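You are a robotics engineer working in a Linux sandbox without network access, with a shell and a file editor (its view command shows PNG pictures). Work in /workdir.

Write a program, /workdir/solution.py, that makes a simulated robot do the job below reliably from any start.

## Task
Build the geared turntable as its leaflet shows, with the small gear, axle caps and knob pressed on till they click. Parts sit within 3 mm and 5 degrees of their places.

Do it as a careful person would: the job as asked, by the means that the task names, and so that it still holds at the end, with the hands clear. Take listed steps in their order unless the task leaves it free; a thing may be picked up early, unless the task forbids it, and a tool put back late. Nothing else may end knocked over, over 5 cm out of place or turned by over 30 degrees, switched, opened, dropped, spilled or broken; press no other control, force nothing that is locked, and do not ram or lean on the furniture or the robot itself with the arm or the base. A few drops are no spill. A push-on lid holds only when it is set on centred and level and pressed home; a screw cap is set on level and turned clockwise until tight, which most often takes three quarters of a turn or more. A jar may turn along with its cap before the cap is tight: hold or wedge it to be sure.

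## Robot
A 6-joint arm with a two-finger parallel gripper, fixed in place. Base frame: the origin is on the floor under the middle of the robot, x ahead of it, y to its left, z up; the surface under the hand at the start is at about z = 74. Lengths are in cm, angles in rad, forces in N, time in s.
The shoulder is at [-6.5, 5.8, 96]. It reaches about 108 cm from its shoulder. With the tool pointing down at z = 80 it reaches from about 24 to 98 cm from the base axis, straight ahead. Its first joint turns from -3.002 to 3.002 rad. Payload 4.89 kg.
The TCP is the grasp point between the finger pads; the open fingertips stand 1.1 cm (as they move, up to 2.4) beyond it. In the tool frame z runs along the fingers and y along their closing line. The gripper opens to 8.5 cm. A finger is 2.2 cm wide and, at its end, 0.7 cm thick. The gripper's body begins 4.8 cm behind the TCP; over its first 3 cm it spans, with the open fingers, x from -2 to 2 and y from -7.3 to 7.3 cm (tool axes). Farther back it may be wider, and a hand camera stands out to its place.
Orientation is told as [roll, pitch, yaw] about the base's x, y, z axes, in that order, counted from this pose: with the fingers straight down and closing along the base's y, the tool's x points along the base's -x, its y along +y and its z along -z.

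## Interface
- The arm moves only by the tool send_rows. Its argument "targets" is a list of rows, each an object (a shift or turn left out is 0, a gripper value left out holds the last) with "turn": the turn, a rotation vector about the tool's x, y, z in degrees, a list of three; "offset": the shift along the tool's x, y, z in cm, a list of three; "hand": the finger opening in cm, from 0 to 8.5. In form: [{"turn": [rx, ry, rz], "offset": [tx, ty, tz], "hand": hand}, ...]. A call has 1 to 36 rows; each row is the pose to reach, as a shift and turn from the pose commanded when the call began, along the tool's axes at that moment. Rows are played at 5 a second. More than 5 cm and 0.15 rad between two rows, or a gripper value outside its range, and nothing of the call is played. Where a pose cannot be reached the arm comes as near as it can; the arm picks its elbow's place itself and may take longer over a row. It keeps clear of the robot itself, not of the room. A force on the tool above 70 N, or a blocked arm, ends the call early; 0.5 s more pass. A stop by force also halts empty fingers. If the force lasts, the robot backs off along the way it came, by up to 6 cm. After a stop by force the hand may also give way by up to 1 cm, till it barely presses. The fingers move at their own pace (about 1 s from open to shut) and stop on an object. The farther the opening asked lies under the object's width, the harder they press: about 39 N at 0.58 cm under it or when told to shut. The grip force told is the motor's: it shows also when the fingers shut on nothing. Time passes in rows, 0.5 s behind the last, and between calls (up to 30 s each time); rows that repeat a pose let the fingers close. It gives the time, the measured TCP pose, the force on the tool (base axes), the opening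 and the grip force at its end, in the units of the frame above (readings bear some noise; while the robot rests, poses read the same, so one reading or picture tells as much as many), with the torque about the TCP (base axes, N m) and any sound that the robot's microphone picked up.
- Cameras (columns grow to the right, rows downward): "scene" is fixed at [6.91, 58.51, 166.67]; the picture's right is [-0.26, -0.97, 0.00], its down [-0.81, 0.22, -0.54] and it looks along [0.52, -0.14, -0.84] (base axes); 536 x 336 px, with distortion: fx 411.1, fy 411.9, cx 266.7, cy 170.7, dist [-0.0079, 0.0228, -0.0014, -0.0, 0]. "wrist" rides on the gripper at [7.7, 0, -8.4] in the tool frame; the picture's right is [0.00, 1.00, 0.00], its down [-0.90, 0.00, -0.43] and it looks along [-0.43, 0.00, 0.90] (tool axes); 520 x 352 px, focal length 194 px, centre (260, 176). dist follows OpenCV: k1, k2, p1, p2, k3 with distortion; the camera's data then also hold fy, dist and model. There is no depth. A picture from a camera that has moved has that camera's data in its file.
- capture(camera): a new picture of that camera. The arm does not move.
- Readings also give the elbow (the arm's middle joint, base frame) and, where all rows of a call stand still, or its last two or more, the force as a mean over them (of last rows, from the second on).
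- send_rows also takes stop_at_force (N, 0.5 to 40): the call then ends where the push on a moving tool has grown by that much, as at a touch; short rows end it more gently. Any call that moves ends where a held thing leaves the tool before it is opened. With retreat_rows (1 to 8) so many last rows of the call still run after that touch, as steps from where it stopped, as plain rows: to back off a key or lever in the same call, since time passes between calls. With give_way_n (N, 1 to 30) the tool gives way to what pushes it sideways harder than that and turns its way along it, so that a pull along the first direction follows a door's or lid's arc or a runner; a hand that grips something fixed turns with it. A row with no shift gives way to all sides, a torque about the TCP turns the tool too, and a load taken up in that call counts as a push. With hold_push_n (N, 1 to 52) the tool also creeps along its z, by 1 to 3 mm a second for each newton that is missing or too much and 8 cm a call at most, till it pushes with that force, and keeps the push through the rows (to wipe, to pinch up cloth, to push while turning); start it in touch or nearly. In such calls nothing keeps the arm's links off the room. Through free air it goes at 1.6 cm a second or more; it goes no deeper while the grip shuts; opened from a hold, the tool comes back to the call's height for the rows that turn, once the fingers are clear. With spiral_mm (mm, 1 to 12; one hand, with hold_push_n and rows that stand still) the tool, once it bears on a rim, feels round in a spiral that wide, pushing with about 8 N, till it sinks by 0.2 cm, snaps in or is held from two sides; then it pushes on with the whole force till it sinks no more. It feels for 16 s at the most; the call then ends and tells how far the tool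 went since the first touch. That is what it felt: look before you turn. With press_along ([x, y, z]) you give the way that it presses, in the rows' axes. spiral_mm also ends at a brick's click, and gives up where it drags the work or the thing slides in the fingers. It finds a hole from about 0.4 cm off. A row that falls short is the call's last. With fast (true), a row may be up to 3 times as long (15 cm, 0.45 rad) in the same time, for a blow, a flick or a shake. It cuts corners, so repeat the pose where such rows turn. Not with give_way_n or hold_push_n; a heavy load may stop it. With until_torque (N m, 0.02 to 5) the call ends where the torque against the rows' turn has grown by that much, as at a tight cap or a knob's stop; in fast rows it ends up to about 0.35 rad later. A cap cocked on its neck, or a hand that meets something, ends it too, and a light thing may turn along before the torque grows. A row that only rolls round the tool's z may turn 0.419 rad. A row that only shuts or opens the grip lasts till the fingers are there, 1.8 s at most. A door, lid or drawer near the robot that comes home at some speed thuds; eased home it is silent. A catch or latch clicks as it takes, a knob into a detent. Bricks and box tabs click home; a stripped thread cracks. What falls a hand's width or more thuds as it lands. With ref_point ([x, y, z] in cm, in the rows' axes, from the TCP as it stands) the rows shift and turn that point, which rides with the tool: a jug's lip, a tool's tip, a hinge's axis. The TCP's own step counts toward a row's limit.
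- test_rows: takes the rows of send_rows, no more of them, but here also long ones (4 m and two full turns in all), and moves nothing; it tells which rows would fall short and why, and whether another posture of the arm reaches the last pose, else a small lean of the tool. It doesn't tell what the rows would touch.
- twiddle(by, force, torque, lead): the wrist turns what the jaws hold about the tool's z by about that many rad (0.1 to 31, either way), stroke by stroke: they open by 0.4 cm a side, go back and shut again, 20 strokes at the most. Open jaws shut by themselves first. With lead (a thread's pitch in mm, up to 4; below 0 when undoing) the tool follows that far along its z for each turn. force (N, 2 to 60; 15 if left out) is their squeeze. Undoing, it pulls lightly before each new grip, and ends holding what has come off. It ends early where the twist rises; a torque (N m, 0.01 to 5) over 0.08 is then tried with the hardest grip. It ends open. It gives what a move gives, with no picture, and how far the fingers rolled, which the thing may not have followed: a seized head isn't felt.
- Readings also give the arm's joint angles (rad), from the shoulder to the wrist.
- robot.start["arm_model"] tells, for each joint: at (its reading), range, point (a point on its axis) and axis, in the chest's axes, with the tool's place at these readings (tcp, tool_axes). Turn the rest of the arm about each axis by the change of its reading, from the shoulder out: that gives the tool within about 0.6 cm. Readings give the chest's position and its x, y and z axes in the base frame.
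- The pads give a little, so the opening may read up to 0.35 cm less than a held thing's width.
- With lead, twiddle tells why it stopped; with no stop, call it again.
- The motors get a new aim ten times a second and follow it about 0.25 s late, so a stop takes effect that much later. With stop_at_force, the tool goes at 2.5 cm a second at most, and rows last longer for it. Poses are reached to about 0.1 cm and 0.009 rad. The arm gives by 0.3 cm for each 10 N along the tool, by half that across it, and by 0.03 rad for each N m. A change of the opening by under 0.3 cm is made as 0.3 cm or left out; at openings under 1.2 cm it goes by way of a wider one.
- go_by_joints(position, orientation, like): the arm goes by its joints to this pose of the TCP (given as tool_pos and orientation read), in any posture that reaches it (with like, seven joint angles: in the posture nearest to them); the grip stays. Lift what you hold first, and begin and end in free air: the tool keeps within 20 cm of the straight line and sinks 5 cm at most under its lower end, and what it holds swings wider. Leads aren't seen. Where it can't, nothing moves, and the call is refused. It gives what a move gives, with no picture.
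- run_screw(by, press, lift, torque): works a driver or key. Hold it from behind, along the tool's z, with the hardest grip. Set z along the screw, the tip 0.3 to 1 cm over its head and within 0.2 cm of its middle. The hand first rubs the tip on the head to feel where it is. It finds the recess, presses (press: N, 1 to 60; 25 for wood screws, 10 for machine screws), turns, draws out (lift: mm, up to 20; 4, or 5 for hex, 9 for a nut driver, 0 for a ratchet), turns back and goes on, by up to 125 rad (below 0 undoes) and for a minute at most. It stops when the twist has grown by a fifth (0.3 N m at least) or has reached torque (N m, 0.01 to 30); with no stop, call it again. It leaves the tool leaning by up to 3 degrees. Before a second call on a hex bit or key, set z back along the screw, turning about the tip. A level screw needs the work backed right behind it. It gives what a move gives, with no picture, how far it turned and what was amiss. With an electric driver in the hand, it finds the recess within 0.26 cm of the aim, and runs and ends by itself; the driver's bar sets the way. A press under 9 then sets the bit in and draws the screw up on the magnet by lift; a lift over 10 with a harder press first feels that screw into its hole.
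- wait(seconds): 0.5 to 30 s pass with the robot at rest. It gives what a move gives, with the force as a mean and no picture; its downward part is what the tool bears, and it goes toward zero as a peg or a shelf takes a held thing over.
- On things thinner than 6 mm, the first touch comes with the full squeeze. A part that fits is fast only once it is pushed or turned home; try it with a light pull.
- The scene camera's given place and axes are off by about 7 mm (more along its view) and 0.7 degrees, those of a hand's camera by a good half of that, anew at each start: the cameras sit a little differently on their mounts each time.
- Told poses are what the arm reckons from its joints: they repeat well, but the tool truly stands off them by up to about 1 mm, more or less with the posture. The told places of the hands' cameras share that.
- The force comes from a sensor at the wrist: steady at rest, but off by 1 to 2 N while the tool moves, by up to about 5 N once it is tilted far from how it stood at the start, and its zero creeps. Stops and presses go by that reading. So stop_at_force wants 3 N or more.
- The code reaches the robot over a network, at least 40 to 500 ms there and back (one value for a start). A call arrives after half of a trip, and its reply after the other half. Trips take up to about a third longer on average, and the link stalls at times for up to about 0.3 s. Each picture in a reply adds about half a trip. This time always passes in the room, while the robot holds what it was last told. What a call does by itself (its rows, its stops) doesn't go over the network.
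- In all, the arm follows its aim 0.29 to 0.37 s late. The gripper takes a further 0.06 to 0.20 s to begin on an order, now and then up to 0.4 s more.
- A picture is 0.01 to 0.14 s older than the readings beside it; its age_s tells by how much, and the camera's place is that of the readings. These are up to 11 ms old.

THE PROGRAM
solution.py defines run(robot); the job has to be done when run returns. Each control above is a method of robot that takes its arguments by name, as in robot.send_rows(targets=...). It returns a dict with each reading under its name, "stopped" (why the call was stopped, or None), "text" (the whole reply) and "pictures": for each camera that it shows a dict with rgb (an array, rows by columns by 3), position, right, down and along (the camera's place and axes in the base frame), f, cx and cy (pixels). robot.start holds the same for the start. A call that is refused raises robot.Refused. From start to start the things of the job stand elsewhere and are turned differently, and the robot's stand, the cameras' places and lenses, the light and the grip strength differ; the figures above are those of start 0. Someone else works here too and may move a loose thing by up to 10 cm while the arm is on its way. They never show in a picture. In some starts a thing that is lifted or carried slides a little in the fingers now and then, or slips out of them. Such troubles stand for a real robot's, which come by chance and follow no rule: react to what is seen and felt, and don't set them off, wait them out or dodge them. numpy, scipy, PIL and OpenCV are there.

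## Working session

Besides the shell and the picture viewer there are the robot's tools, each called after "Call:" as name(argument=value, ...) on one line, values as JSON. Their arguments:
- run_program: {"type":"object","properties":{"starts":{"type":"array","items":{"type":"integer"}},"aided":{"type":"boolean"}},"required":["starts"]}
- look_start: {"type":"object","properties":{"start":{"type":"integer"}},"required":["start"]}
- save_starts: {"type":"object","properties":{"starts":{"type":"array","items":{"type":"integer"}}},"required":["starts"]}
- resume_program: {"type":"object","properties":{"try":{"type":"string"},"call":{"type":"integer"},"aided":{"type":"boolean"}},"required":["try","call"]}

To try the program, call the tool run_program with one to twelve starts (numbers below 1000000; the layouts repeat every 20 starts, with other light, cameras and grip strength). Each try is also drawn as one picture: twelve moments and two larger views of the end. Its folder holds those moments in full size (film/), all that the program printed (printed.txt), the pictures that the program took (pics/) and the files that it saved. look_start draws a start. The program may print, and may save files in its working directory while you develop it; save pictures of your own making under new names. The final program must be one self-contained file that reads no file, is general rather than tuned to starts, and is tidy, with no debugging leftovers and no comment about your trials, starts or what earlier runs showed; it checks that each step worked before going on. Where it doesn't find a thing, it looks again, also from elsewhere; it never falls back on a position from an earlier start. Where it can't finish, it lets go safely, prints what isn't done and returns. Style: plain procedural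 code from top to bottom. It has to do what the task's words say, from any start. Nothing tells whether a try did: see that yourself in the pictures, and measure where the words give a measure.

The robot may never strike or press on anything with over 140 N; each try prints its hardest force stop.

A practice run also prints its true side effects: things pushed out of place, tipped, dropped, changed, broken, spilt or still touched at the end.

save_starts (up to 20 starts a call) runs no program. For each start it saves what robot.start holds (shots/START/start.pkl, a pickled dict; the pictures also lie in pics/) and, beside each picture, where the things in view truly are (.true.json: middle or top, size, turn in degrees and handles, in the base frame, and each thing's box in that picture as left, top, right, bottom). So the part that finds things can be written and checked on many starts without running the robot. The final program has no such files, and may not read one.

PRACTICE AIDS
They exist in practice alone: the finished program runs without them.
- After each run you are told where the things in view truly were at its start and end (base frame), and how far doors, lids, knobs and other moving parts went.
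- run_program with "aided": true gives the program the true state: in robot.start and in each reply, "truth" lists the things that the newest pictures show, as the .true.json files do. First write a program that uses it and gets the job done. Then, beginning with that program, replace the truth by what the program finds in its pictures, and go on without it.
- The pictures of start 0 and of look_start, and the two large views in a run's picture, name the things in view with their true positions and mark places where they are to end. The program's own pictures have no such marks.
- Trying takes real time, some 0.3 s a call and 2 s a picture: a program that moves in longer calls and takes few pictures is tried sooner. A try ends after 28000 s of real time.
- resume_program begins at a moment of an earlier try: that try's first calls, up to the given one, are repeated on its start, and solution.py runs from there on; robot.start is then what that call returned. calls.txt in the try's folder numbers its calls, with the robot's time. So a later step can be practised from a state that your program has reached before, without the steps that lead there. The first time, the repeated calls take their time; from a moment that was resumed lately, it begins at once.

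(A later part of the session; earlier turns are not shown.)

```bash
cd /workdir && sed -n 1,560p solution.py
```

```text
"""Build the geared turntable in the order of its leaflet.

Knob and battery, small gear, three bearings, three planet gears, three axle caps, ring gear,
platter, rocket. Lengths are in cm, angles in rad, forces in N.
"""
from types import SimpleNamespace

import cv2
import numpy as np
from scipy.spatial.transform import Rotation

# ---------------------------------------------------------------------------------------------
# The kit. Places on the base count from the middle of its printed circle, x toward the battery.
# ---------------------------------------------------------------------------------------------
UP = np.array([0.0, 0.0, 1.0])
TABLE = 74.0
DECK = TABLE + 3.6
BASE_CORNERS = np.array([[-8.0, -8.0], [15.0, -8.0], [15.0, 8.0], [-8.0, 8.0]])
MIDDLE = np.array([0.0, 0.0])
DECK_MIDDLE = BASE_CORNERS.mean(0)
BAY = np.array([11.8, 3.4])
KNOB_SHAFT = np.array([11.8, -4.6])
AXLE_ANGLES = np.radians([0, 120, 240])
AXLES = 3.75 * np.stack([np.cos(AXLE_ANGLES), np.sin(AXLE_ANGLES)], 1)
SUN_TEETH, PLANET_TEETH, RING_TEETH = 12, 18, 48

# Outer radius and height of each kind of part.
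SIZE = {'knob': (1.2, 1.8), 'battery': (2.1, 4.0), 'sun': (1.7, 2.1), 'bearing': (1.1, 0.7),
        'planet': (2.45, 1.1), 'cap': (0.8, 1.0), 'ring': (7.2, 3.0), 'platter': (7.5, 2.6),
        'rocket': (1.5, 8.5)}

# ---------------------------------------------------------------------------------------------
# The hand.
# ---------------------------------------------------------------------------------------------
OPEN = 8.5
CAMERA = np.array([7.7, 0.0, -8.4])
CAMERA_AXES = np.array([[0, -0.903, -0.43], [1, 0, 0], [0, -0.43, 0.903]])
TOOL_DOWN = np.diag([-1.0, 1.0, -1.0])


def tip_length(opening):
    """How far the fingertips stand beyond the TCP."""
    return float(np.interp(opening, [0, 2, 3, 4, 5, 6, 7, 8.5],
                           [2.43, 2.43, 2.38, 2.28, 2.11, 1.92, 1.65, 1.1]))


def wrap(angle, period=2 * np.pi):
    """The angle nearest to zero that differs from this one by whole periods."""
    return (angle + period / 2) % period - period / 2


def heading(angle):
    """The level unit vector at an angle."""
    return np.array([np.cos(angle), np.sin(angle)])


def apart(a, b):
    """The level distance between two places."""
    return float(np.linalg.norm(a[:2] - b[:2]))


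def turned(points, yaw):
    """Points (2-D or 3-D) turned about the vertical."""
    out = np.array(points, float)
    c, s = np.cos(yaw), np.sin(yaw)
    out[..., :2] = out[..., :2] @ np.array([[c, s], [-s, c]])
    return out


# ---------------------------------------------------------------------------------------------
# Cameras.
# ---------------------------------------------------------------------------------------------
def make_view(picture, correction=np.zeros(6), opening=None):
    """A picture as a pinhole view; a wrist picture comes with the opening of the fingers."""
    u, _, v = np.linalg.svd(np.stack([picture['right'], picture['down'], picture['along']], 1))
    focal = np.array([picture['f'], picture.get('fy', picture['f'])])
    centre = np.array([picture['cx'], picture['cy']]) - 0.5
    rgb = np.asarray(picture['rgb'], np.float32)
    if picture.get('dist') is not None:
        lens = np.array([[focal[0], 0, centre[0]], [0, focal[1], centre[1]], [0, 0, 1]])
        rgb = cv2.undistort(rgb, lens, np.array(picture['dist'], float))
    view = SimpleNamespace(rgb=rgb, focal=focal, centre=centre, told_axes=u @ v,
                           told_origin=np.array(picture['position'], float),
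                           free=np.ones(rgb.shape[:2], np.uint8))
    place_camera(view, correction)
    if opening is not None:
        mask_hand(view, correction, opening)
    return view


def place_camera(view, correction):
    """Correct the told camera pose by a shift and a turn in the camera's own axes."""
    view.origin = view.told_origin + view.told_axes @ correction[:3]
    view.axes = view.told_axes @ Rotation.from_rotvec(correction[3:6]).as_matrix()


def mask_hand(view, correction, opening):
    """Mark the pixels that the gripper covers."""
    in_tool = SimpleNamespace(focal=view.focal, centre=view.centre, told_origin=CAMERA, told_axes=CAMERA_AXES)
    place_camera(in_tool, correction)
    gap, tip = opening / 2, tip_length(opening)
    sections = [[(1.15, gap, gap + 0.9, tip + 0.1), (1.15, gap, gap + 1.6, tip - 1.9),
                 (1.15, gap, gap + 1.6, tip - 4.0)],
                [(1.9, gap + 0.3, gap + 3.2, tip - 4.0), (2.0, 0.6, 7.3, -7.5)],
                [(2.2, 0.0, 4.0, -5.4), (3.8, 0.0, 4.0, -8.0)]]
    for side in (-1, 1):
        for solid in sections:
            corners = [(x, side * y, z) for half, near, far, z in solid
                       for x in (-half, half) for y in (near, far)]
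            paint(view.free, project(in_tool, np.array(corners)), 0)


def paint(image, pixels, value):
    """Fill the convex hull of some pixels."""
    hull = cv2.convexHull(np.round(np.clip(pixels, -5000, 5000)).astype(np.int32))
    cv2.fillConvexPoly(image, hull, value)


def project(view, points):
    """The pixels at which a view shows some points."""
    local = (points - view.origin) @ view.axes
    return local[..., :2] / np.maximum(local[..., 2:], 0.5) * view.focal + view.centre


def sample(image, pixels, how=cv2.INTER_LINEAR):
    """Values of an image at an array of pixels; zero outside it."""
    flat = pixels.reshape(-1, pixels.shape[-2], 2).astype(np.float32)
    values = cv2.remap(image, flat, None, how)
    return values.reshape(pixels.shape[:-1] + image.shape[2:])


def in_sight(view, points):
    """Which points lie in the unmasked part of a view."""
    inner = cv2.erode(view.free, np.ones((3, 3), np.uint8), borderValue=0)
    return sample(inner, project(view, np.atleast_2d(points)), cv2.INTER_NEAREST) > 0


# ---------------------------------------------------------------------------------------------
# Shapes: edge points with their outward normals. The tone of an edge tells whether its inner
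# side is the lighter or the darker one, or that any change of colour will do.
# ---------------------------------------------------------------------------------------------
LIGHT, DARK, ANY = 1, -1, 0
FAINT_FIT, FAIR_FIT, GOOD_FIT, CLOSE_FIT = 0.3, 0.46, 0.55, 0.8


def outline(points, normals, z, tone, side):
    """Edge points; side 1 keeps those that face the camera, -1 those that face away."""
    return np.column_stack([points, np.full(len(points), z), normals,
                            np.tile([tone, side], (len(points), 1))])


def circle(radius, z, count=36, tone=ANY, side=0):
    normals = heading(np.arange(count) * 2 * np.pi / count).T
    return outline(radius * normals, normals, z, tone, side)


def polygon(corners, z, spacing, side=0):
    pieces = []
    for a, b in zip(corners, np.roll(corners, -1, 0)):
        length = np.linalg.norm(b - a)
        steps = np.arange(spacing, length - spacing / 2, spacing)[:, None] / length
        normal = np.array([b[1] - a[1], a[0] - b[0]]) / length
        pieces.append(outline(a + steps * (b - a), np.tile(normal, (len(steps), 1)), z, ANY, side))
    return np.vstack(pieces)


def square(width):
    return np.array([[-1, -1], [1, -1], [1, 1], [-1, 1]]) * width / 2


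def toothed(teeth, root, tip, z, side=0):
    """The edge of a spur gear that has a tooth on its x axis."""
    gap = heading(np.pi / teeth)
    points, normals = [(tip - 0.02, 0), root * gap], [(1, 0), gap]
    for depth, half, slope in ((0.12, 0.125, 0.45), (0.24, 0.17, 0.25), (0.36, 0.19, 0.05)):
        for sign in (-1, 1):
            points.append((tip - depth, sign * half))
            normals.append((np.sin(slope), sign * np.cos(slope)))
    angles = np.arange(teeth) * 2 * np.pi / teeth
    return np.vstack([outline(turned(points, a), turned(normals, a), z, ANY, side) for a in angles])


def shape(outlines, period=None, solids=()):
    """period: the turn after which it looks the same.

    solids: (teeth, root radius, tip radius, top) of the bodies that may hide its edges.
    """
    return SimpleNamespace(edges=np.vstack(outlines), period=period, solids=solids)


BASE_RIM = [polygon(BASE_CORNERS * 0.997, 0, 0.5, side=-1),
            polygon(BASE_CORNERS, TABLE - DECK, 1.0, side=1)]
SHAPES = {
    'base': shape(BASE_RIM + [circle(7.43, 0, 90, LIGHT), circle(7.22, 0, 90, DARK)], 2 * np.pi),
    'covered base': shape(BASE_RIM, 2 * np.pi),
    'knob': shape([circle(1.16, 1.8, 36, DARK, -1), circle(1.0, 1.82, 36, LIGHT),
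                   circle(1.16, 0.0, 36, DARK, 1)]),
    'battery': shape([polygon(square(2.98), 4.0, 0.3, side=-1), polygon(square(2.4), 4.0, 0.2),
                      polygon(square(2.96), 0.05, 0.3, side=1)], np.pi / 2),
    'sun': shape([toothed(SUN_TEETH, 1.17, 1.7, 1.2), toothed(SUN_TEETH, 1.17, 1.7, 0.0, side=1),
                  circle(0.9, 2.1, 48)], 2 * np.pi / SUN_TEETH,
                 [(SUN_TEETH, 1.17, 1.7, 1.2), (1, 0.95, 0.95, 2.1)]),
    'bearing': shape([circle(0.88, 0.7, 36, DARK), circle(0.59, 0.7, 28, LIGHT), circle(0.4, 0.7, 16)]),
    'planet': shape([toothed(PLANET_TEETH, 1.93, 2.45, 1.1), toothed(PLANET_TEETH, 1.93, 2.45, 0.0, side=1),
                     circle(0.47, 1.1, 24)], 2 * np.pi / PLANET_TEETH,
                    [(PLANET_TEETH, 1.93, 2.45, 1.1)]),
    'cap': shape([circle(0.77, 0.99, 48, side=-1), circle(0.77, 0.0, 48, side=1)]),
    'ring': shape([circle(7.17, 2.92, 120, side=-1), circle(7.19, 0.0, 120, side=1),
                   circle(6.45, 3.0, 120)]),
    'platter': shape([circle(7.06, 1.15, 120, DARK), circle(2.6, 1.15, 48, LIGHT)],
                     solids=[(1, 2.3, 2.3, 2.6)]),
    'rocket': shape([circle(1.47, 0.0, 48, side=1), circle(1.08, 6.15, 48, side=1)]),
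}
# Seen from near by, an upright part fits its shape at least so well.
CLEAR_FITS = {'knob': 0.6, 'battery': 0.55, 'sun': 0.61, 'bearing': 0.55, 'planet': 0.55, 'cap': 0.74,
              'ring': 0.5, 'platter': 0.7, 'rocket': 0.65}
# What only one face of a part has: its outline, whether that face is the top, its least contrast.
MARKS = {'knob': (shape([circle(1.0, 1.8, 36, LIGHT)]), True, 0.05),
         'planet': (shape([circle(1.1, 1.1)]), False, 0.5),
         'cap': (shape([circle(0.4, 1.0, 24, DARK)]), False, 0.85)}


def posed_edges(view, model, pose):
    """The edges of a shape at pose (x, y, z, yaw) that the view shows, with normals in pixels."""
    local = model.edges[:, :3]
    points = turned(local, pose[3]) + pose[:3]
    to_camera = turned(view.origin - points, -pose[3])
    facing = np.sum(model.edges[:, 3:5] * to_camera[:, :2], 1)
    keep = (model.edges[:, 6] * facing >= 0) & in_sight(view, points)
    for teeth, root, tip, top in model.solids:
        depth = (top - local[:, 2]) / to_camera[:, 2]
        for share in (0.25, 0.5, 0.75, 1.0):
            x, y = (local[:, :2] + (share * depth)[:, None] * to_camera[:, :2]).T
            aside = tip * np.abs(wrap(np.arctan2(y, x), 2 * np.pi / teeth))
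            keep &= (depth < 1e-3) | (np.hypot(x, y) > np.interp(aside, [0.08, 0.25], [tip, root]) - 0.03)
    tangents = turned(model.edges[:, [4, 3, 2]] * [-1, 1, 0], pose[3])
    along = project(view, points + 0.01 * tangents) - project(view, points)
    along /= np.linalg.norm(along, axis=1, keepdims=True) + 1e-9
    return SimpleNamespace(local=local[keep], points=points[keep], tone=model.edges[keep, 5],
                           along=along[keep], across=along[keep, ::-1] * [-1, 1])


def contrast(view, pixels, step, tone, how=cv2.INTER_LINEAR):
    """How much the colour changes over a step to both sides of some pixels."""
    change = sample(view.rgb, pixels - step, how) - sample(view.rgb, pixels + step, how)
    return np.where(tone == ANY, np.sqrt(np.mean(change ** 2, -1)), tone * change.mean(-1))


def trace_edges(view, model, pose):
    """Find each edge of a posed shape in the picture, within two pixels."""
    edges = posed_edges(view, model, pose)
    edges.found, edges.clear = project(view, edges.points), np.zeros(len(edges.points), bool)
    edges.glare = np.zeros(len(edges.points))
    if len(edges.points):
        steps = np.arange(-2, 2.01, 0.125)
        pixels = edges.found + steps[:, None, None] * edges.across
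        profile = contrast(view, pixels, 0.7 * edges.across, edges.tone, cv2.INTER_CUBIC)
        peak = profile.argmax(0)
        edges.found = edges.found + steps[peak, None] * edges.across
        edges.clear = (peak > 0) & (peak < len(steps) - 1) & (profile.max(0) > 4)
        inner, outer = (sample(view.rgb, edges.found + way * edges.across) for way in (-1, 1))
        edges.glare = np.tanh((inner - outer).mean(1) / 20)
    return edges


def misfit(view, edges, pose, bloom):
    """Pixels between the posed edges and where they were found; light spreads by bloom pixels."""
    pixels = project(view, turned(edges.local, pose[3]) + pose[:3])
    return np.sum((pixels - edges.found) * edges.across, 1) + bloom * edges.glare


def solve(residuals, spreads):
    """Robust least squares for small corrections, each expected to lie within its spread."""
    x, spreads = np.zeros(len(spreads)), np.array(spreads, float)
    for scale in (10.0, 1.5, 0.7, 0.4, 0.3, 0.3):
        gaps = residuals(x * spreads)
        slopes = np.stack([residuals((x + d) * spreads) - gaps for d in 1e-4 * np.eye(len(x))], 1) / 1e-4
        weighted = slopes.T / (1 + (gaps / scale) ** 2)
        x -= np.linalg.solve(weighted @ slopes + 0.3 * np.eye(len(x)), weighted @ gaps + 0.3 * x)
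    return x * spreads


def fit_shape(view, name, guess, reach=0.5, swing=np.pi, free_z=False):
    """Fit a shape near the pose guess; gives the pose and the share of its edges that agree."""
    model, guess = SHAPES[name], np.array(guess, float)
    pixel = np.linalg.norm(guess[:3] - view.origin) / view.focal[0]
    step = max(0.8 * pixel, reach / 20)
    ticks = step * np.arange(-np.ceil(reach / step), np.ceil(reach / step) + 1)
    shifts = np.array([(x, y, 0) for x in ticks for y in ticks])
    turns = [0.0]
    if model.period:
        span = min(swing, model.period / 2)
        radius = np.linalg.norm(model.edges[:, :2], axis=1).max()
        turns = np.linspace(-span, span, 2 * int(span * radius / step / 1.5) + 1)
    best, pose = -np.inf, guess
    for turn in turns:
        edges = posed_edges(view, model, guess + [0, 0, 0, turn])
        if len(edges.points) < 0.15 * len(model.edges):
            continue
        pixels = project(view, edges.points + shifts[:, None])
        half = max(0.8, 0.6 * step / pixel)
        across = contrast(view, pixels, half * edges.across, edges.tone)
        along = contrast(view, pixels, half * edges.along, ANY)
        scores = ((across - along) / (np.abs(across) + along + 15)).mean(1)
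        if scores.max() > best:
            best, pose = scores.max(), guess + np.append(shifts[scores.argmax()], turn)
    spreads = [1.0, 1.0, 1.0 * free_z, 0.5 * (model.period is not None), 0.3]
    for _ in range(3):
        edges = trace_edges(view, model, pose)
        if edges.clear.sum() < 0.1 * len(model.edges):
            return pose, 0.0
        x = solve(lambda x: misfit(view, edges, pose + x[:4], x[4])[edges.clear], spreads)
        pose = pose + x[:4]
    return pose, float(np.mean(edges.clear & (np.abs(misfit(view, edges, pose, x[4])) < 0.55)))


def battery_top(views, middle, axis):
    """Above zero if the battery's black end lies along an axis, below zero if it lies against it."""
    vote = 0.0
    for view in views:
        green = cv2.blur(colour_maps(view)['green'], (3, 3))
        for way in (1, -1):
            end = middle + way * axis * SIZE['battery'][1] / 2
            facing = way * axis @ (view.origin - end) / np.linalg.norm(view.origin - end)
            if facing > 0.15 and in_sight(view, end)[0]:
                vote += way * facing * (1 - 2 * sample(green, project(view, end[None]))[0])
    return vote


def upturned(view, kind, pose):
    """Whether a part that stands flat shows its underside."""
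    if kind == 'battery':
        return battery_top([view], pose[:3] + UP * SIZE[kind][1] / 2, UP) < 0
    if kind not in MARKS:
        return False
    mark, on_top, least = MARKS[kind]
    edges = trace_edges(view, mark, pose)
    if not len(edges.points):
        return False
    inner, outer = (np.log(sample(view.rgb, edges.found + way * edges.across).clip(0) + 10)
                    for way in (-1.5, 1.5))
    change = np.where(edges.tone == ANY, np.abs(inner - outer).max(1), edges.tone * (inner - outer).mean(1))
    return (np.median(change) > least) != on_top


def plainly_upright(view, kind, pose, quality):
    return quality > CLEAR_FITS[kind] and not upturned(view, kind, pose)


def ring_phase(view, pose):
    """The direction of one of the ring's teeth."""
    angles = np.arange(RING_TEETH * 12) * 2 * np.pi / (RING_TEETH * 12)
    radii = np.array([5.95, 6.05, 6.15])
    flat = pose[:2] + radii[:, None, None] * heading(angles).T
    points = np.dstack([flat, np.full(flat.shape[:2], pose[2] + 1.15)])
    blue = (sample(view.rgb, project(view, points), cv2.INTER_CUBIC) @ [-0.5, 0.0, 0.7]).mean(0)
    waves = ((blue - np.convolve(np.tile(blue, 3), np.ones(12) / 12, 'same')[len(blue):-len(blue)])
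             * np.exp(1j * RING_TEETH * angles)).reshape(RING_TEETH, 12).sum(1)
    shown = in_sight(view, points[1]).reshape(RING_TEETH, 12).all(1)
    shown &= np.roll(shown, 1) & np.roll(shown, -1)
    total = np.sum((waves / (np.abs(waves) + 10))[shown])
    return float(np.angle(total) / RING_TEETH)


def fit_camera(sightings):
    """The wrist camera's mounting error and the base's pose, from (view, edges, pose) of the base.

    Also gives the misfit in pixels of the view that agrees least.
    """
    start = np.array([*sightings[-1][2][:2], DECK, sightings[-1][2][3]])

    def gaps(x):
        for view, edges, _ in sightings:
            place_camera(view, x[:6])
            yield misfit(view, edges, start + x[6:10], x[10])[edges.clear]

    x = solve(lambda x: np.concatenate(list(gaps(x))), [0.2] * 3 + [0.004] * 3 + [5, 5, 0, 1, 0.3])
    return x[:6], start + x[6:10], max(np.median(np.abs(g)) for g in gaps(x))


# ---------------------------------------------------------------------------------------------
# Finding things anywhere in a picture, by their colours against the wood.
# ---------------------------------------------------------------------------------------------
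CELL = 0.25
# For kinds that look alike: (colour, inner radius, outer radius, height, share that has the colour).
PATTERNS = {
    ('ring',): [('blue', 6.4, 7.2, 2.4, 0.6), ('not blue', 0, 4.5, 1.0, 0.85), ('wood', 8.5, 10, 1.5, 0.4)],
    ('platter',): [('dark', 4.0, 6.7, 1.1, 0.7), ('pale', 1.6, 2.3, 2.2, 0.6), ('wood', 8, 9.5, 0.8, 0.5)],
    ('rocket',): [('red', 0, 0.7, 7.1, 0.8), ('plain', 0, 0.8, 4.6, 0.7), ('dark', 0, 1.4, 0.4, 0.35),
                  ('wood', 2.6, 3.6, 0.5, 0.45)],
    ('battery',): [('green', 0, 1.9, 2.6, 0.4), ('not wood', 0, 1.5, 2.2, 0.9),
                   ('wood', 3.4, 4.4, 2.0, 0.45)],
    ('planet',): [('red', 0.7, 2.0, 0.9, 0.85), ('wood', 3.0, 4.0, 0.6, 0.55)],
    ('sun',): [('yellow', 0, 1.5, 1.0, 0.6), ('wood', 2.4, 3.4, 1.0, 0.55)],
    ('cap',): [('red', 0, 0.7, 0.5, 0.8), ('wood', 1.5, 2.3, 0.5, 0.75)],
    ('knob', 'bearing'): [('grey', 0, 1.0, 0.7, 0.7), ('wood', 2.0, 2.8, 0.7, 0.7)],
}


def colour_maps(view):
    """Sort the pixels by their colour relative to the wood around them."""
    logs = np.log(view.rgb.clip(0, 255) + 6)
    tone = np.dstack([logs[..., 0] - logs[..., 1], logs[..., 1] - logs[..., 2], logs[..., 1]])
    a, b, light = tone.transpose(2, 0, 1)
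    wood = (a > 0.0) & (a < 0.32) & (b > 0.13) & (b < 0.6) & (light > 4.3) & (view.free > 0)
    usual = np.median(tone[wood], 0) if wood.sum() > 500 else np.array([0.11, 0.22, 5.1])
    local = usual
    for _ in range(3):
        a, b, light = (tone - local).transpose(2, 0, 1)
        wood = (np.abs(a) < 0.09) & (b > -0.09) & (b < 0.2) & (light > -0.75) & (view.free > 0)
        weight = cv2.blur(wood.astype(np.float32), (41, 41))[..., None]
        local = (cv2.blur(tone * wood[..., None], (41, 41)) + 0.02 * usual) / (weight + 0.02)
    a, b, light = (tone - usual).transpose(2, 0, 1)
    maps = {'red': a > 0.24, 'yellow': (b > 0.3) & (np.abs(a) < 0.24) & (light > -1.2),
            'green': (a < -0.3) & (b > -0.1), 'blue': (b < -0.48) & (a < -0.1)}
    plain = ~(maps['red'] | maps['yellow'] | maps['green'] | maps['blue'])
    maps.update({'crimson': (a > 0.45) & (b < 0.08), 'orange': maps['red'] & (b > -0.1)})
    maps.update({'wood': wood, 'not wood': ~wood, 'not blue': ~maps['blue'], 'plain': plain,
                 'grey': plain & ~wood, 'dark': (light < -0.45) & ~wood & ~maps['blue'],
                 'pale': plain & (light > -0.5)})
    return {name: (mask & (view.free > 0)).astype(np.float32) for name, mask in maps.items()}


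def table_grid(view, cell):
    """Points of the table plane within the arm's range, around where the camera looks."""
    height = view.origin[2] - TABLE
    middle = view.origin[:2] + view.axes[:2, 2] * height / max(-view.axes[2, 2], 0.3)
    low = np.maximum(middle - 1.8 * height, [-40, -112])
    high = np.minimum(middle + 1.8 * height, [112, 112])
    x, y = np.meshgrid(np.arange(low[0], high[0], cell), np.arange(low[1], high[1], cell))
    return np.dstack([x, y, np.full(x.shape, TABLE)])


def body_points(kind, pose, margin=0.0):
    """Points on a cylinder around a part."""
    radius, height = SIZE[kind]
    rim = pose[:2] + (radius + margin) * heading(np.linspace(0, 2 * np.pi, 24)).T
    return np.vstack([np.column_stack([rim, np.full(24, pose[2] + z)]) for z in (0, height)])


def base_points(base, margin=0.0):
    """The corners of a box around the base."""
    corners = BASE_CORNERS + margin * np.sign(BASE_CORNERS)
    corners = turned(corners, base[3]) + base[:2]
    return np.vstack([np.column_stack([corners, np.full(4, z)]) for z in (TABLE, DECK)])


def find_base(view, name='base', free_z=False):
    """Search the whole picture for the base; gives its pose and the quality of the fit."""
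    cell = 0.5
    grid = table_grid(view, cell) + [0, 0, 2.5]
    pixels = project(view, grid)
    maps = colour_maps(view)
    solid = sample(maps['not wood'] - maps['wood'], pixels)
    ticks = np.arange(-17, 17.1, cell)
    around = np.dstack(np.meshgrid(ticks, ticks))
    angles = np.arange(0, np.pi, np.pi / 24)
    scores = []
    for angle in angles:
        outside = (np.abs(turned(around, -angle)) - [11.5, 8]).max(2)
        inner, border = outside < 0, (outside > 1) & (outside < 3)
        scores.append(cv2.filter2D(solid, -1, inner / inner.sum() - border / border.sum()))
    score, which = np.max(scores, 0), np.argmax(scores, 0)
    best = (None, 0.0)
    for _ in range(3):
        peak = np.unravel_index(score.argmax(), score.shape)
        if score[peak] < 0.8 or best[1] > CLOSE_FIT:
            break
        for yaw in angles[which[peak]] + np.array([0, np.pi]):
            pose = np.array([*(grid[peak][:2] - 3.5 * heading(yaw)), DECK, yaw])
            pose, _ = fit_shape(view, name, pose, reach=2.5, swing=0.15)
            best = max(best, fit_shape(view, name, pose, swing=0.02, free_z=free_z), key=lambda fit: fit[1])
        score[np.linalg.norm(grid - grid[peak], axis=2) < 6] = 0
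    return best


def pattern_score(view, grid, maps, unexplained, pattern):
    """How well the table around each grid point shows a pattern; zero where it doesn't."""
    least, total = np.inf, 0.0
    for colour, inner, outer, z, share in pattern:
        ticks = CELL * np.arange(-int(outer / CELL), int(outer / CELL) + 1)
        radius = np.hypot(*np.meshgrid(ticks, ticks))
        kernel = ((radius >= inner) & (radius <= outer)).astype(np.float32)
        kernel /= kernel.sum()
        pixels = project(view, grid + [0, 0, z])
        shown = cv2.filter2D(sample(unexplained, pixels), -1, kernel)
        has = cv2.filter2D(sample(maps[colour] * unexplained, pixels), -1, kernel)
        has /= np.maximum(shown, 0.6 if colour == 'wood' or outer > 3 else 0.85)
        least, total = np.minimum(least, has / share), total + has
    return np.where(least > 0.85, total, 0)


def find_parts(view):
    """The loose parts that a view shows on the table; a dark one counts little unless it stands alone."""
    maps = colour_maps(view)
    unexplained = cv2.erode(view.free, np.ones((5, 5), np.uint8)).astype(np.float32)
    grid = table_grid(view, CELL)
    to_camera = view.origin - grid
    usable = np.linalg.norm(to_camera[..., :2], axis=2) < 1.5 * to_camera[..., 2]
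    found, dark_blobs = [], find_blobs(view, 'knob')
    for kinds, pattern in PATTERNS.items():
        score = pattern_score(view, grid, maps, unexplained, pattern) * usable
        for _ in range(10):
            peak = np.unravel_index(score.argmax(), score.shape)
            if score[peak] <= 0:
                break
            near = np.linalg.norm(grid - grid[peak], axis=2) < 1.5 * SIZE[kinds[0]][0]
            guess = [*grid[near & (score > 0.97 * score[peak])].mean(0), 0.0]
            score[near] = 0
            fits = {kind: fit_shape(view, kind, guess, reach=1.2) for kind in kinds}
            kind = max(fits, key=lambda k: fits[k][1])
            pose, quality = fits[kind]
            if len(kinds) > 1 and all(apart(blob.place, pose) > 1.5 for blob in dark_blobs):
                quality = min(quality, FAINT_FIT + 0.1 * quality)
            if quality > (GOOD_FIT if kind in ('cap', 'rocket', 'platter') else FAINT_FIT):
                found.append(SimpleNamespace(kind=kind, pose=pose, quality=quality))
                paint(unexplained, project(view, body_points(kind, pose, 0.2)), 0)
    return found


# ---------------------------------------------------------------------------------------------
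# Strays: parts that have fallen and may lie anyhow.
# ---------------------------------------------------------------------------------------------
# The colour that tells a part, and the convex profile of what has it, as (radius, height) pairs.
BODIES = {'knob': ('not wood', [(1.18, 0), (1.18, 1.8)]),
          'battery': ('green', [(2.12, 0), (2.12, 4.0)]),
          'sun': ('yellow', [(1.62, 0), (1.62, 1.2), (0.9, 2.1)]),
          'bearing': ('not wood', [(1.1, 0), (1.1, 0.7)]),
          'planet': ('orange', [(2.38, 0), (2.38, 1.1)]),
          'cap': ('crimson', [(0.78, 0), (0.78, 1.0)]),
          'ring': ('blue', [(7.2, 0), (7.2, 3.0)]),
          'platter': ('pale', [(2.6, 1.15), (2.2, 2.6)]),
          'rocket': ('red', [(1.15, 0.9), (1.1, 6.2), (0.9, 7.0), (0.55, 7.8), (0.1, 8.5)])}
DIRECTIONS = heading(np.arange(32) * np.pi / 16)


def hull_points(kind):
    """The corners of a part's convex hull, about its middle."""
    count = 4 if kind == 'battery' else 32
    rim = heading((np.arange(count) + 0.5) * 2 * np.pi / count).T
    return np.vstack([np.column_stack([radius * rim, np.full(count, z - SIZE[kind][1] / 2)])
                      for radius, z in BODIES[kind][1]])


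def find_blobs(view, kind):
    """Patches of a part's colour that have about its size; the rocket's are its nose and fins."""
    maps, colour = colour_maps(view), BODIES[kind][0]
    height = view.origin[2] - TABLE
    speck, bridge = {'cap': (3, 1), 'rocket': (2, int(7.0 * view.focal[0] / height))}.get(kind, (1, 3))
    mask = maps[colour].astype(np.uint8)
    mask &= cv2.morphologyEx(mask, cv2.MORPH_OPEN, np.ones((speck, speck)))
    _, labels, boxes, _ = cv2.connectedComponentsWithStats(cv2.dilate(mask, np.ones((bridge, bridge))))
    size, blobs = 2 * np.linalg.norm(hull_points(kind), axis=1).max(), []
    for label in 1 + np.nonzero(boxes[1:, cv2.CC_STAT_AREA] > 40)[0]:
        patch = mask * (labels == label)
        if colour == 'not wood' and maps['plain'][patch > 0].mean() < 0.6:
            continue
        pixels = cv2.convexHull(cv2.findNonZero(patch))[:, 0].astype(np.float32)
        middle, radius = cv2.minEnclosingCircle(pixels)
        ray = view.axes @ np.append((middle - view.centre) / view.focal, 1.0)
```

```bash
cd /workdir && sed -n 561,1100p solution.py
```

```text
        depth = (1.5 - height) / min(ray[2], -1e-3)
        if 0.4 < 2 * radius * depth / view.focal[0] / size < 1.8 and depth < 1.8 * height:
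            blobs.append(SimpleNamespace(pixels=pixels, place=view.origin + depth * ray))
    return blobs


def resting_tilts(kind):
    """The tilts at which a part lies still on a level top."""
    flanks = np.diff(BODIES[kind][1], axis=0)
    return [0.0, *np.arctan2(flanks[:, 1], flanks[:, 0]), np.pi]


def fit_stray(kind, sightings):
    """Fit a part's hull to its outlines in several views, given as (view, blob).

    Gives its middle, its axes and the misfit in pixels. A pose in which it rests on the table or
    the deck is preferred, unless another fits much better.
    """
    hull, outlines = hull_points(kind), []
    for view, blob in sightings:
        reach = blob.pixels @ DIRECTIONS
        beyond = blob.pixels[reach.argmax(0)] + 2 * DIRECTIONS.T
        outlines.append((view, reach.max(0), sample(view.free, beyond[None], cv2.INTER_NEAREST)[0] > 0))

    def gaps(middle, rotation, bloom):
        points = middle + rotation.apply(hull)
        return np.concatenate([((project(view, points) @ DIRECTIONS).max(0) + bloom - reach)[shown]
                               for view, reach, shown in outlines])

    starts = [(tilt, 0.3) for tilt in np.radians([10, 50, 90, 130, 170])]
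    starts += [(tilt, 0.0) for tilt in resting_tilts(kind) if kind not in ('platter', 'rocket')]
    fits = []
    for tilt, play in starts:
        for yaw in np.arange(6) * np.pi / 3:
            middle = np.mean([blob.place for _, blob in sightings], 0)
            rotation = Rotation.from_euler('yz', [tilt, yaw])
            for _ in range(2):
                x = solve(lambda x: gaps(middle + x[:3], Rotation.from_rotvec(x[3:6]) * rotation, x[6]),
                          [2.0, 2.0, 2.0, play, play, 0.3, 0.3])
                middle, rotation = middle + x[:3], Rotation.from_rotvec(x[3:6]) * rotation
            error = np.minimum(np.abs(gaps(middle, rotation, x[6])), 3).mean()
            foot = middle[2] + rotation.apply(hull)[:, 2].min()
            afloat = min(foot - TABLE, foot - DECK, key=abs)
            if not play and abs(afloat) < 0.5:
                fits.append((error + 0.3 * abs(afloat), middle - afloat * UP, rotation.as_matrix(), error))
            else:
                fits.append(((1.6 if play else 1.2) * error + 0.25, middle, rotation.as_matrix(), error))
    return min(fits, key=lambda fit: fit[0])[1:]


# ---------------------------------------------------------------------------------------------
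# Moving the arm. The tool's orientation is a yaw about the vertical and an outward lean.
# ---------------------------------------------------------------------------------------------
SWIVEL = np.array([6.0, 0.0])
CRUISE = TABLE + 9.7
# Parts that would roll far if they fell from a fast hand are carried slowly.
ROLLERS = ('knob', 'sun', 'bearing', 'cap')
# held: the part in the fingers; lost_at: where a part got away; ground: places where the kit has lain.
arm = SimpleNamespace(robot=None, reply=None, pos=None, rot=None, yaw=0.0, lean=0.0, opening=OPEN,
                      correction=np.zeros(6), held=None, clicked=False, lost_at=None, ground=[])


class Setback(Exception):
    """A step did not work out."""


def note(reply):
    """Take over the readings of a reply."""
    arm.reply = reply
    arm.pos = np.array(reply['tool_pos'], float)
    arm.rot = Rotation.from_euler('xyz', reply['orientation']).as_matrix() @ TOOL_DOWN
    by_joints = reply['joint angles'][0] - reply['joint angles'][-1]
    arm.yaw = by_joints + wrap(reply['orientation'][2] - by_joints)
    arm.lean = -reply['orientation'][1]
    arm.opening = reply['grip_width']
    heard = str(reply.get('heard'))
    arm.clicked = (arm.clicked or 'snap' in heard) and 'pop' not in heard


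def tool_axes(yaw, lean=0.0):
    """The tool's axes as the columns of a matrix."""
    return Rotation.from_euler('yz', [-lean, yaw]).as_matrix() @ TOOL_DOWN


def azimuth(xy):
    """The direction of a place from the arm's first joint."""
    return float(np.arctan2(xy[1] - SWIVEL[1], xy[0] - SWIVEL[0]))


def within_reach(pos, yaw, lean):
    """Whether the elbow stays well bent at this pose."""
    wrist = pos - 24.2 * tool_axes(yaw, lean)[:, 2]
    out = np.sqrt(max(np.sum((wrist[:2] - SWIVEL) ** 2) - 13.3 ** 2, 0.0)) - 10.0 * np.cos(lean)
    return 15.0 < out and np.hypot(out, wrist[2] - 96.0) < 79.3


def off_ground(xy, *more):
    """How far a place lies outside the part of the table over which the kit is spread."""
    hull = cv2.convexHull(np.array([*arm.ground, *more], np.float32))
    return -cv2.pointPolygonTest(hull, (float(xy[0]), float(xy[1])), True)


def row(shift=(0, 0, 0), rot=None):
    """A row for a shift in base axes and for new tool axes."""
    turn = Rotation.from_matrix(arm.rot.T @ (arm.rot if rot is None else rot))
    return {'offset': (arm.rot.T @ shift).tolist(), 'turn': np.degrees(turn.as_rotvec()).tolist()}


def path(pos, yaw, lean, shares):
    """Rows at some shares of the straight way to a pose."""
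    shift, turn, tilt = pos - arm.pos, yaw - arm.yaw, lean - arm.lean
    return [row(s * shift, tool_axes(arm.yaw + s * turn, arm.lean + s * tilt)) for s in shares]


def best_plan(plans):
    """The cheapest plan (cost, TCP, yaw, lean, ...) that keeps the arm off the robot's body, or None."""
    while plans:
        _, pos, yaw, lean, *more = min(plans, key=lambda plan: plan[0])
        rows = path(pos, yaw, lean, (0.25, 0.5, 0.75, 1.0))
        if apart(pos, SWIVEL) > 45 or not arm.robot.test_rows(targets=rows).get('would fall short'):
            return pos, yaw, lean, *more
        plans = [plan for plan in plans if plan[3] != lean or abs(plan[2] - yaw) > 0.2]
    return None


def send(rows, **options):
    """Play rows, and notice if the held part slips."""
    note(arm.robot.send_rows(targets=rows, **options))
    if arm.held and (arm.opening < arm.held.width - 0.4 or cut_short()):
        note(arm.robot.wait(seconds=1.0))
        arm.held.width, arm.held.sag = arm.opening, arm.held.sag + 1.0
        if arm.opening < 0.4:
            arm.held, arm.lost_at = None, arm.pos
        raise Setback('it slipped in the fingers' if arm.held else 'it slipped out of the fingers')


def cut_short():
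    """Whether the last call ended because something left the fingers."""
    return 'left the tool' in str(arm.reply['stopped'])


def move(pos, yaw=None, lean=None, hand=None, stride=3.0, **options):
    """Go straight to a pose, easing in and out; the last row lets the arm settle."""
    yaw = arm.yaw if yaw is None else yaw
    lean = arm.lean if lean is None else lean
    if arm.held and arm.held.kind in ROLLERS:
        stride = min(stride, 1.2)
    if abs(yaw - arm.yaw) > 2.6:
        move((arm.pos + pos) / 2, (arm.yaw + yaw) / 2, (arm.lean + lean) / 2, hand, stride, **options)
    count = max(np.linalg.norm(pos - arm.pos) / stride, np.hypot(yaw - arm.yaw, lean - arm.lean) / 0.09)
    count = int(np.clip(np.ceil(count), 1, 35))
    steps = np.minimum(np.arange(1, count + 2) / count, 1.0)
    rows = path(pos, yaw, lean, steps ** 2 * (3 - 2 * steps))
    if hand is not None:
        rows[0]['hand'] = float(hand)
    send(rows, **options)
    if cut_short():
        move(pos, yaw, lean, hand, stride, **options)


def shift_by(shift, stride=3.0, **options):
    """Shift the tool without turning it."""
    count = int(np.clip(np.ceil(np.linalg.norm(shift) / stride), 1, 36))
    send([row(np.array(shift, float) * (i + 1) / count) for i in range(count)], **options)


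def set_hand(opening):
    send([{'hand': float(np.clip(opening, 0, OPEN))}])


def lowest_drop():
    """How far the fingertips, or what they hold, hang below the TCP."""
    return max(2.5, arm.held.sag - (arm.rot @ arm.held.offset)[2] if arm.held else 0.0)


def rise():
    """Go straight up until everything on the table is cleared."""
    if arm.pos[2] < CRUISE + lowest_drop() - 0.3:
        move([*arm.pos[:2], CRUISE + lowest_drop()], stride=2.0)


def travel(pos, yaw, lean=0.0, hand=None):
    """Go to a pose at cruising height or above; away from the kit there may be walls, so go by touch."""
    rise()
    if off_ground(pos, SWIVEL) < 5.0:
        move(pos, yaw, lean, hand)
        return
    before = arm.pos, arm.yaw, arm.lean
    move(pos, yaw, lean, hand, stop_at_force=10)
    if arm.reply['stopped']:
        move(*before)
        raise Setback('something is in the way')


def look():
    """A wrist view, with the hand and what it holds masked out."""
    reply = arm.robot.capture(camera='wrist')
    picture = reply['pictures']['wrist']
    picture['position'] = arm.pos + arm.rot @ CAMERA
    return make_view(picture, arm.correction, arm.opening)


def hand_points(opening):
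    """Points on the outside of the hand and wrist, in the tool frame."""
    gap, tip = opening / 2, tip_length(opening)
    across = np.linspace(-1, 1, 5)
    outer = [(1.1, gap, tip), (1.1, gap + 0.75, tip), (1.1, gap + 1.2, tip - 1.0),
             (1.1, gap + 1.6, tip - 1.9), (1.4, gap + 1.9, tip - 3.4), (1.9, gap + 3.0, tip - 4.3),
             (2.0, 7.3, -5.5), (2.2, 3.5, -4.8), (2.2, 0.0, -4.8)]
    points = [(half * x, side * y, z) for half, y, z in outer for x in across for side in (-1, 1)]
    points += [(x, 2.4 * y, z) for x, z in ((4.0, -7.5), (6.0, -7.3), (9.8, -7.0)) for y in across]
    wrist = [(3.8, -9.0), (4.5, -14.0), (6.0, -19.0), (6.0, -28.0)]
    points += [(radius * x, radius * y, z) for radius, z in wrist for x, y in DIRECTIONS.T[::4]]
    return np.array(points)


def gaps_to(point, cylinders):
    """The level distances from a point to upright cylinders (x, y, radius, top)."""
    return np.linalg.norm(cylinders[:, :2] - point[:2], axis=1) - cylinders[:, 2]


def clearance(pos, yaw, lean, opening, cylinders):
    """The hand's least distance from upright cylinders, 2 cm at most."""
    points = pos + hand_points(opening) @ tool_axes(yaw, lean).T
    span = np.linalg.norm(points[:, :2] - pos[:2], axis=1).max() + 2.0
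    near = cylinders[(cylinders[:, 3] > points[:, 2].min()) & (gaps_to(pos, cylinders) < span)]
    aside = np.linalg.norm(points[:, None, :2] - near[:, :2], axis=2) - near[:, 2]
    return float(np.maximum(aside, points[:, 2:] - near[:, 3]).min(initial=2.0))


# ---------------------------------------------------------------------------------------------
# Keeping track of the base, of what is mounted on it and of the loose parts.
# ---------------------------------------------------------------------------------------------
SURVEY_HEIGHT = TABLE + 30.0
# mistaken: sightings that proved to be something else when seen from near by.
room = SimpleNamespace(base=None, mounted=[], loose=[], mistaken=[])


def on_base(spot, height=0.0):
    """The pose of a place on the base."""
    return np.array([*(room.base[:2] + turned(spot, room.base[3])), DECK + height, room.base[3]])


def among(thing, others):
    """Whether a list has a part of this kind at about this place."""
    return any(thing.kind == other.kind and apart(thing.pose, other.pose) < 1.0 + SIZE[thing.kind][0]
               for other in others)


def mounted_parts():
    """The kind and the pose of each part that is mounted."""
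    return [(kind, on_base(spot, SEAT[kind])) for kind, spot in room.mounted]


def top_cover():
    """The uppermost disc that hides the deck, if any."""
    return next((kind for kind, _ in reversed(room.mounted) if kind in ('ring', 'platter')), None)


def obstacles():
    """Everything on the table as upright cylinders (x, y, radius, top)."""
    parts = mounted_parts() + [(thing.kind, thing.pose) for thing in room.loose]
    bodies = [(*pose[:2], SIZE[kind][0], pose[2] + SIZE[kind][1]) for kind, pose in parts]
    pins = [(*on_base(spot)[:2], 0.4, DECK + 2.0) for spot in (*AXLES, KNOB_SHAFT)]
    deck = [(*on_base((x, y))[:2], 1.1, DECK) for x in range(-7, 15) for y in range(-7, 8)]
    return np.array(bodies + pins + deck)


def held_pose():
    """The pose of the held part's foot."""
    return np.append(arm.pos + arm.rot @ arm.held.offset, arm.yaw + arm.held.turn)


def held_outline():
    """Points around the held part, for masking it out."""
    points = body_points(arm.held.kind, held_pose(), 0.1)
    if arm.held.kind == 'platter':
        points[:, 2] = np.minimum(points[:, 2], held_pose()[2] + 1.2)
    return points


def without(view, bodies):
    """A copy of the view in which some bodies, given as points, are masked out."""
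    view = SimpleNamespace(**{**vars(view), 'free': view.free.copy()})
    for points in bodies:
        paint(view.free, project(view, points), 0)
    return view


def scan(view):
    """Bring the list of loose parts up to date with a view."""
    built = [base_points(room.base, 0.4)] + [body_points(*part, 0.2) for part in mounted_parts()]
    view = without(view, built)
    found = [thing for thing in find_parts(view) if apart(thing.pose, SWIVEL) < 110
             and off_ground(thing.pose) < (35 if thing.quality > FAIR_FIT else 12)]
    for thing in room.loose:
        plain_to_see = (np.linalg.norm(thing.pose[:3] - view.origin) < 30
                        and in_sight(view, body_points(thing.kind, thing.pose, 2.0)).all())
        if not plain_to_see and not among(thing, found):
            found.append(thing)
    room.loose = [thing for thing in found if not among(thing, room.mistaken)]


def survey(radius):
    """Look over the table along an arc, as far to each side as parts lie; gives the views."""
    room.mistaken = [thing for thing in room.mistaken if thing.quality < FAIR_FIT]
    views = []
    for way in (1, -1):
        angle = azimuth(room.base) + (0.05 if way > 0 else -0.3)
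        while True:
            travel([*(SWIVEL + radius * heading(angle)), SURVEY_HEIGHT], angle, hand=0.0)
            views.append(look())
            scan(views[-1])
            arm.ground += [thing.pose[:2] for thing in room.loose if thing.quality > 0.5]
            left = max(way * (azimuth(xy) - angle) for xy in arm.ground)
            if left < 0.1:
                break
            angle += way * min(left, 0.38)
    return views


def look_over(place, height, opening, turn=0.0, beyond=2.0):
    """A view of a place, with the TCP at some height over the table and a little beyond the place."""
    yaw = azimuth(place) + turn
    xy = place[:2] + beyond * heading(yaw)
    xy = SWIVEL + np.clip(apart(xy, SWIVEL), 33.0, UPRIGHT_REACH) * heading(azimuth(xy))
    travel([*xy, TABLE + height], yaw, hand=opening)
    return look()


def fit_deck(view, guess):
    """Fit the base in the view of a camera whose height is not known well."""
    best = (guess, 0.0)
    for height in (0.0, 0.7, -0.7, 1.4, -1.4):
        pose, _ = fit_shape(view, 'base', guess + [0, 0, height, 0], reach=3.0, swing=0.06, free_z=True)
        best = max(best, fit_shape(view, 'base', pose, swing=0.02, free_z=True), key=lambda fit: fit[1])
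        if best[1] > CLOSE_FIT:
            break
    return best


def search_base():
    """Find the base from above: first where the scene camera shows it, then all along the table."""
    here = azimuth(arm.pos)
    angles = list(here - np.copysign(0.6, here) * np.array([0, 1, 2, -1, 3]))
    scene = make_view(arm.robot.capture(camera='scene')['pictures']['scene'])
    hint, quality = find_base(scene, free_z=True)
    for angle in ([azimuth(hint)] if quality > FAIR_FIT else []) + angles:
        try:
            travel([*(SWIVEL + 62 * heading(angle)), SURVEY_HEIGHT], angle, hand=0.0)
        except Setback:
            continue
        view = look()
        pose, quality = find_base(view, free_z=True)
        if quality:
            pose, quality = fit_deck(view, pose)
        if quality > CLOSE_FIT:
            room.base = np.array([*pose[:2], DECK, pose[3]])
            return
    raise Setback('it is not to be seen')


def calibrate():
    """Look at the base from several sides to learn just how the wrist camera is mounted."""
    sightings = []
    for turn, back, height in ((0, 0, 28), (-1.7, 1, 23), (-1.2, 5, 12.5), (0.6, 1, 12.5), (1.7, 4, 16)):
        yaw = azimuth(room.base) - 0.2 + turn
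        travel([*(room.base[:2] + back * heading(yaw)), TABLE + height], yaw, hand=2.0)
        view = look()
        pose, quality = fit_deck(view, room.base)
        if quality < GOOD_FIT:
            raise Setback('it is not where it was')
        sightings.append((view, trace_edges(view, SHAPES['base'], pose), pose))
        room.base = np.array([*pose[:2], DECK, pose[3]])
        if len(sightings) == 1:
            arm.correction, room.base, _ = fit_camera(sightings)
    correction, base, worst = fit_camera(sightings)
    if worst > 0.5:
        raise Setback('the views of it disagree')
    arm.correction, room.base = correction, base


# ---------------------------------------------------------------------------------------------
# Taking a part from the table.
# ---------------------------------------------------------------------------------------------
# The width between the pads, and the height of the fingertips over the part's foot.
GRIPS = {'knob': (2.4, 0.3), 'battery': (3.0, 1.9), 'sun': (3.3, 0.2), 'bearing': (2.2, 0.15),
         'planet': (4.85, 0.2), 'cap': (1.58, 0.15), 'ring': (0.85, 1.45), 'platter': (4.3, 1.25),
         'rocket': (2.5, 3.4)}
RING_WALL = 6.78
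SPARE = 1.3
UPRIGHT_REACH = 85.0


def grasp_point(kind, pose, yaw, lean):
    """Where the TCP has to be to take a part; the ring is taken by its wall."""
    width, height = GRIPS[kind]
    xy = pose[:2] + (RING_WALL * heading(yaw + np.pi / 2) if kind == 'ring' else 0)
    tips = np.array([*xy, pose[2] + height + 1.1 * np.sin(lean)])
    return tips - tip_length(width) * tool_axes(yaw, lean)[:, 2]


def plan_grasp(thing):
    """The pose of the tool that keeps the hand clear; it leans only to reach far."""
    kind, pose, others = thing.kind, thing.pose, obstacles()
    outward = azimuth(pose)
    yaws = outward + np.arange(-2.0, 2.01, 0.125)
    period = SHAPES[kind].period
    if period:
        yaws += wrap(pose[3] + (period / 2 if kind == 'sun' else 0) - yaws, period)
    plans = []
    for yaw in yaws:
        for lean in (0.0, 0.15, 0.25, 0.35, 0.45, 0.55):
            pos = grasp_point(kind, pose, yaw, lean)
            if within_reach(pos + [0, 0, 10], yaw, lean):
                gap = clearance(pos, yaw, lean, GRIPS[kind][0] + SPARE, others)
                turn_cost = 0.15 if apart(pose, SWIVEL) < UPRIGHT_REACH or kind == 'ring' else 1.0
                cost = 3 * max(0, 1.0 - gap) + turn_cost * abs(yaw - outward) + 2 * lean + 0.5 * (lean > 0)
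                plans.append((cost, pos, yaw, lean))
                break
    plan = best_plan(plans)
    if not plan:
        room.mistaken.append(thing)
        raise Setback('it is out of reach')
    return plan


def seek(kind):
    """One of the listed parts of a kind, made sure of from above; None if there is none."""
    for _ in range(8):
        things = [thing for thing in room.loose if thing.kind == kind]
        if not things:
            break
        listed = max(things, key=lambda one: min(one.quality, 0.6) - 0.001 * apart(one.pose, room.base))
        room.loose = [other for other in room.loose if other is not listed]
        view = look_over(listed.pose, 13.7 + 0.5 * SIZE[kind][0], GRIPS[kind][0] + SPARE)
        scan(view)
        seen = among(listed, room.loose)
        pose, quality = fit_shape(view, kind, listed.pose, reach=1.5)
        if quality < FAINT_FIT:
            continue
        room.loose = [other for other in room.loose if apart(other.pose, pose) > SIZE[kind][0]]
        thing = SimpleNamespace(kind=kind, pose=pose, quality=quality, inspected=False)
        if plainly_upright(view, kind, pose, quality):
            return thing
        stray = stand_up(kind, pose[:3])
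        if stray:
            return stray
        if seen and quality > FAIR_FIT:
            if gaps_to(pose, obstacles()).min() > SIZE[kind][0] + 1.5:
                return thing
            drag_out(kind, pose[:3] + UP * SIZE[kind][1] / 2, SIZE[kind][1] / 2)
            raise Setback('it was hemmed in')
        room.mistaken.append(thing)
    return None


def drag_out(kind, middle, half_height):
    """Draw a part that is hemmed in toward the open, with the shut fingertips on its top."""
    others, radius = obstacles(), SIZE[kind][0]
    in_the_way = others[others[:, 3] > middle[2] - half_height + 0.5]
    best = (np.inf,)
    for way in DIRECTIONS.T[::2]:
        tight = sum(max(0, radius + 1.5 - gaps_to(middle[:2] + step * way, in_the_way).min(initial=99)) ** 2
                    for step in (0.7, 1.5, 3.0))
        for offset in (RING_WALL,) if kind == 'ring' else (0.0, 0.4, 0.8, 1.2):
            pos = np.array([*(middle[:2] + offset * way), middle[2] + half_height + tip_length(0)])
            for turn in (0.0, 0.4, -0.4, 0.8, -0.8, 1.2, -1.2, 1.6):
                yaw, cost = azimuth(middle) + turn, tight + 0.5 * offset + 0.1 * abs(turn)
                if cost < best[0] and within_reach(pos + 5 * UP, yaw, 0.0):
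                    cost += 10 * max(0, 0.3 - clearance(pos - 0.3 * UP, yaw, 0.0, 0.0, others))
                    best = min(best, (cost, pos, yaw, way), key=lambda plan: plan[0])
    arm.lost_at = middle
    if len(best) == 1:
        raise Setback('it is out of reach')
    _, pos, yaw, way = best
    travel([*pos[:2], max(CRUISE + 2.5, pos[2] + 3.0)], yaw, hand=0.0)
    move(pos + 1.5 * UP, stride=1.0, stop_at_force=6)
    shift_by(-(1.7 + half_height) * UP, stride=0.15, stop_at_force=3.5)
    if arm.reply['stopped']:
        shift_by(-0.15 * UP)
        shift_by([*(3.0 * way), 0], stride=0.4, stop_at_force=15)
        arm.lost_at = middle + [*(2.0 * way), 0]
    rise()


def take(thing):
    """Grip a part, measure how it sits between the fingers and lift it."""
    kind, (width, height) = thing.kind, GRIPS[thing.kind]
    pos, yaw, lean = plan_grasp(thing)
    middle = thing.pose[:3] + UP * SIZE[kind][1] / 2
    if clearance(pos, yaw, lean, width + SPARE, obstacles()) < 0:
        drag_out(kind, middle, SIZE[kind][1] / 2)
        raise Setback('it was hemmed in')
    travel([*pos[:2], CRUISE + 2.5], yaw, lean, width + SPARE)
    move(pos + [0, 0, SIZE[kind][1] - height + 1.0], stride=1.0, stop_at_force=8)
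    view = look()
    pose, quality = fit_shape(view, kind, thing.pose, reach=0.5, swing=0.1)
    fits = quality > FAINT_FIT if thing.inspected else plainly_upright(view, kind, pose, quality)
    if arm.reply['stopped'] or not fits:
        room.mistaken.append(thing)
        arm.lost_at = thing.pose[:3]
        raise Setback('it does not stand where it was seen')
    pos = grasp_point(kind, pose, yaw, lean)
    move([*pos[:2], arm.pos[2]], yaw, lean)
    shift_by(pos - arm.pos, stride=0.5, stop_at_force=6)
    if arm.pos[2] > pos[2] + 0.3:
        drag_out(kind, middle, SIZE[kind][1] / 2)
        raise Setback('the fingers met something')
    set_hand(0)
    view = look()
    across = arm.rot[:2, 1]
    pose[:2] += across * np.dot(across, arm.pos[:2] - pos[:2])
    gripped, quality = fit_shape(view, kind, pose, reach=0.3, swing=0.1)
    if abs(arm.opening - width) > 0.3 or quality < FAINT_FIT:
        set_hand(width + SPARE)
        arm.lost_at = pose[:3]
        raise Setback('the grip missed')
    if kind == 'ring':
        gripped[3] = ring_phase(view, gripped)
    arm.held = SimpleNamespace(kind=kind, width=arm.opening, sag=0.0, turn=gripped[3] - arm.yaw,
                               offset=arm.rot.T @ (gripped[:3] - arm.pos))
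    arm.ground.append(gripped[:2])
    rise()


def let_go():
    """Open the fingers a little and rise."""
    arm.held = None
    set_hand(arm.opening + 1.0)
    rise()


def free_place(lean):
    """A near place among the other things with room for the held part and the hand, and the yaw there."""
    others, radius = obstacles(), max(SIZE[arm.held.kind][0], arm.held.sag)
    best = (np.inf, None, None)
    for xy in np.dstack(np.meshgrid(np.arange(-30, 100, 2.0), np.arange(-90, 90, 2.0))).reshape(-1, 2):
        if not 42 < apart(xy, SWIVEL) < UPRIGHT_REACH or off_ground(xy) > 0:
            continue
```

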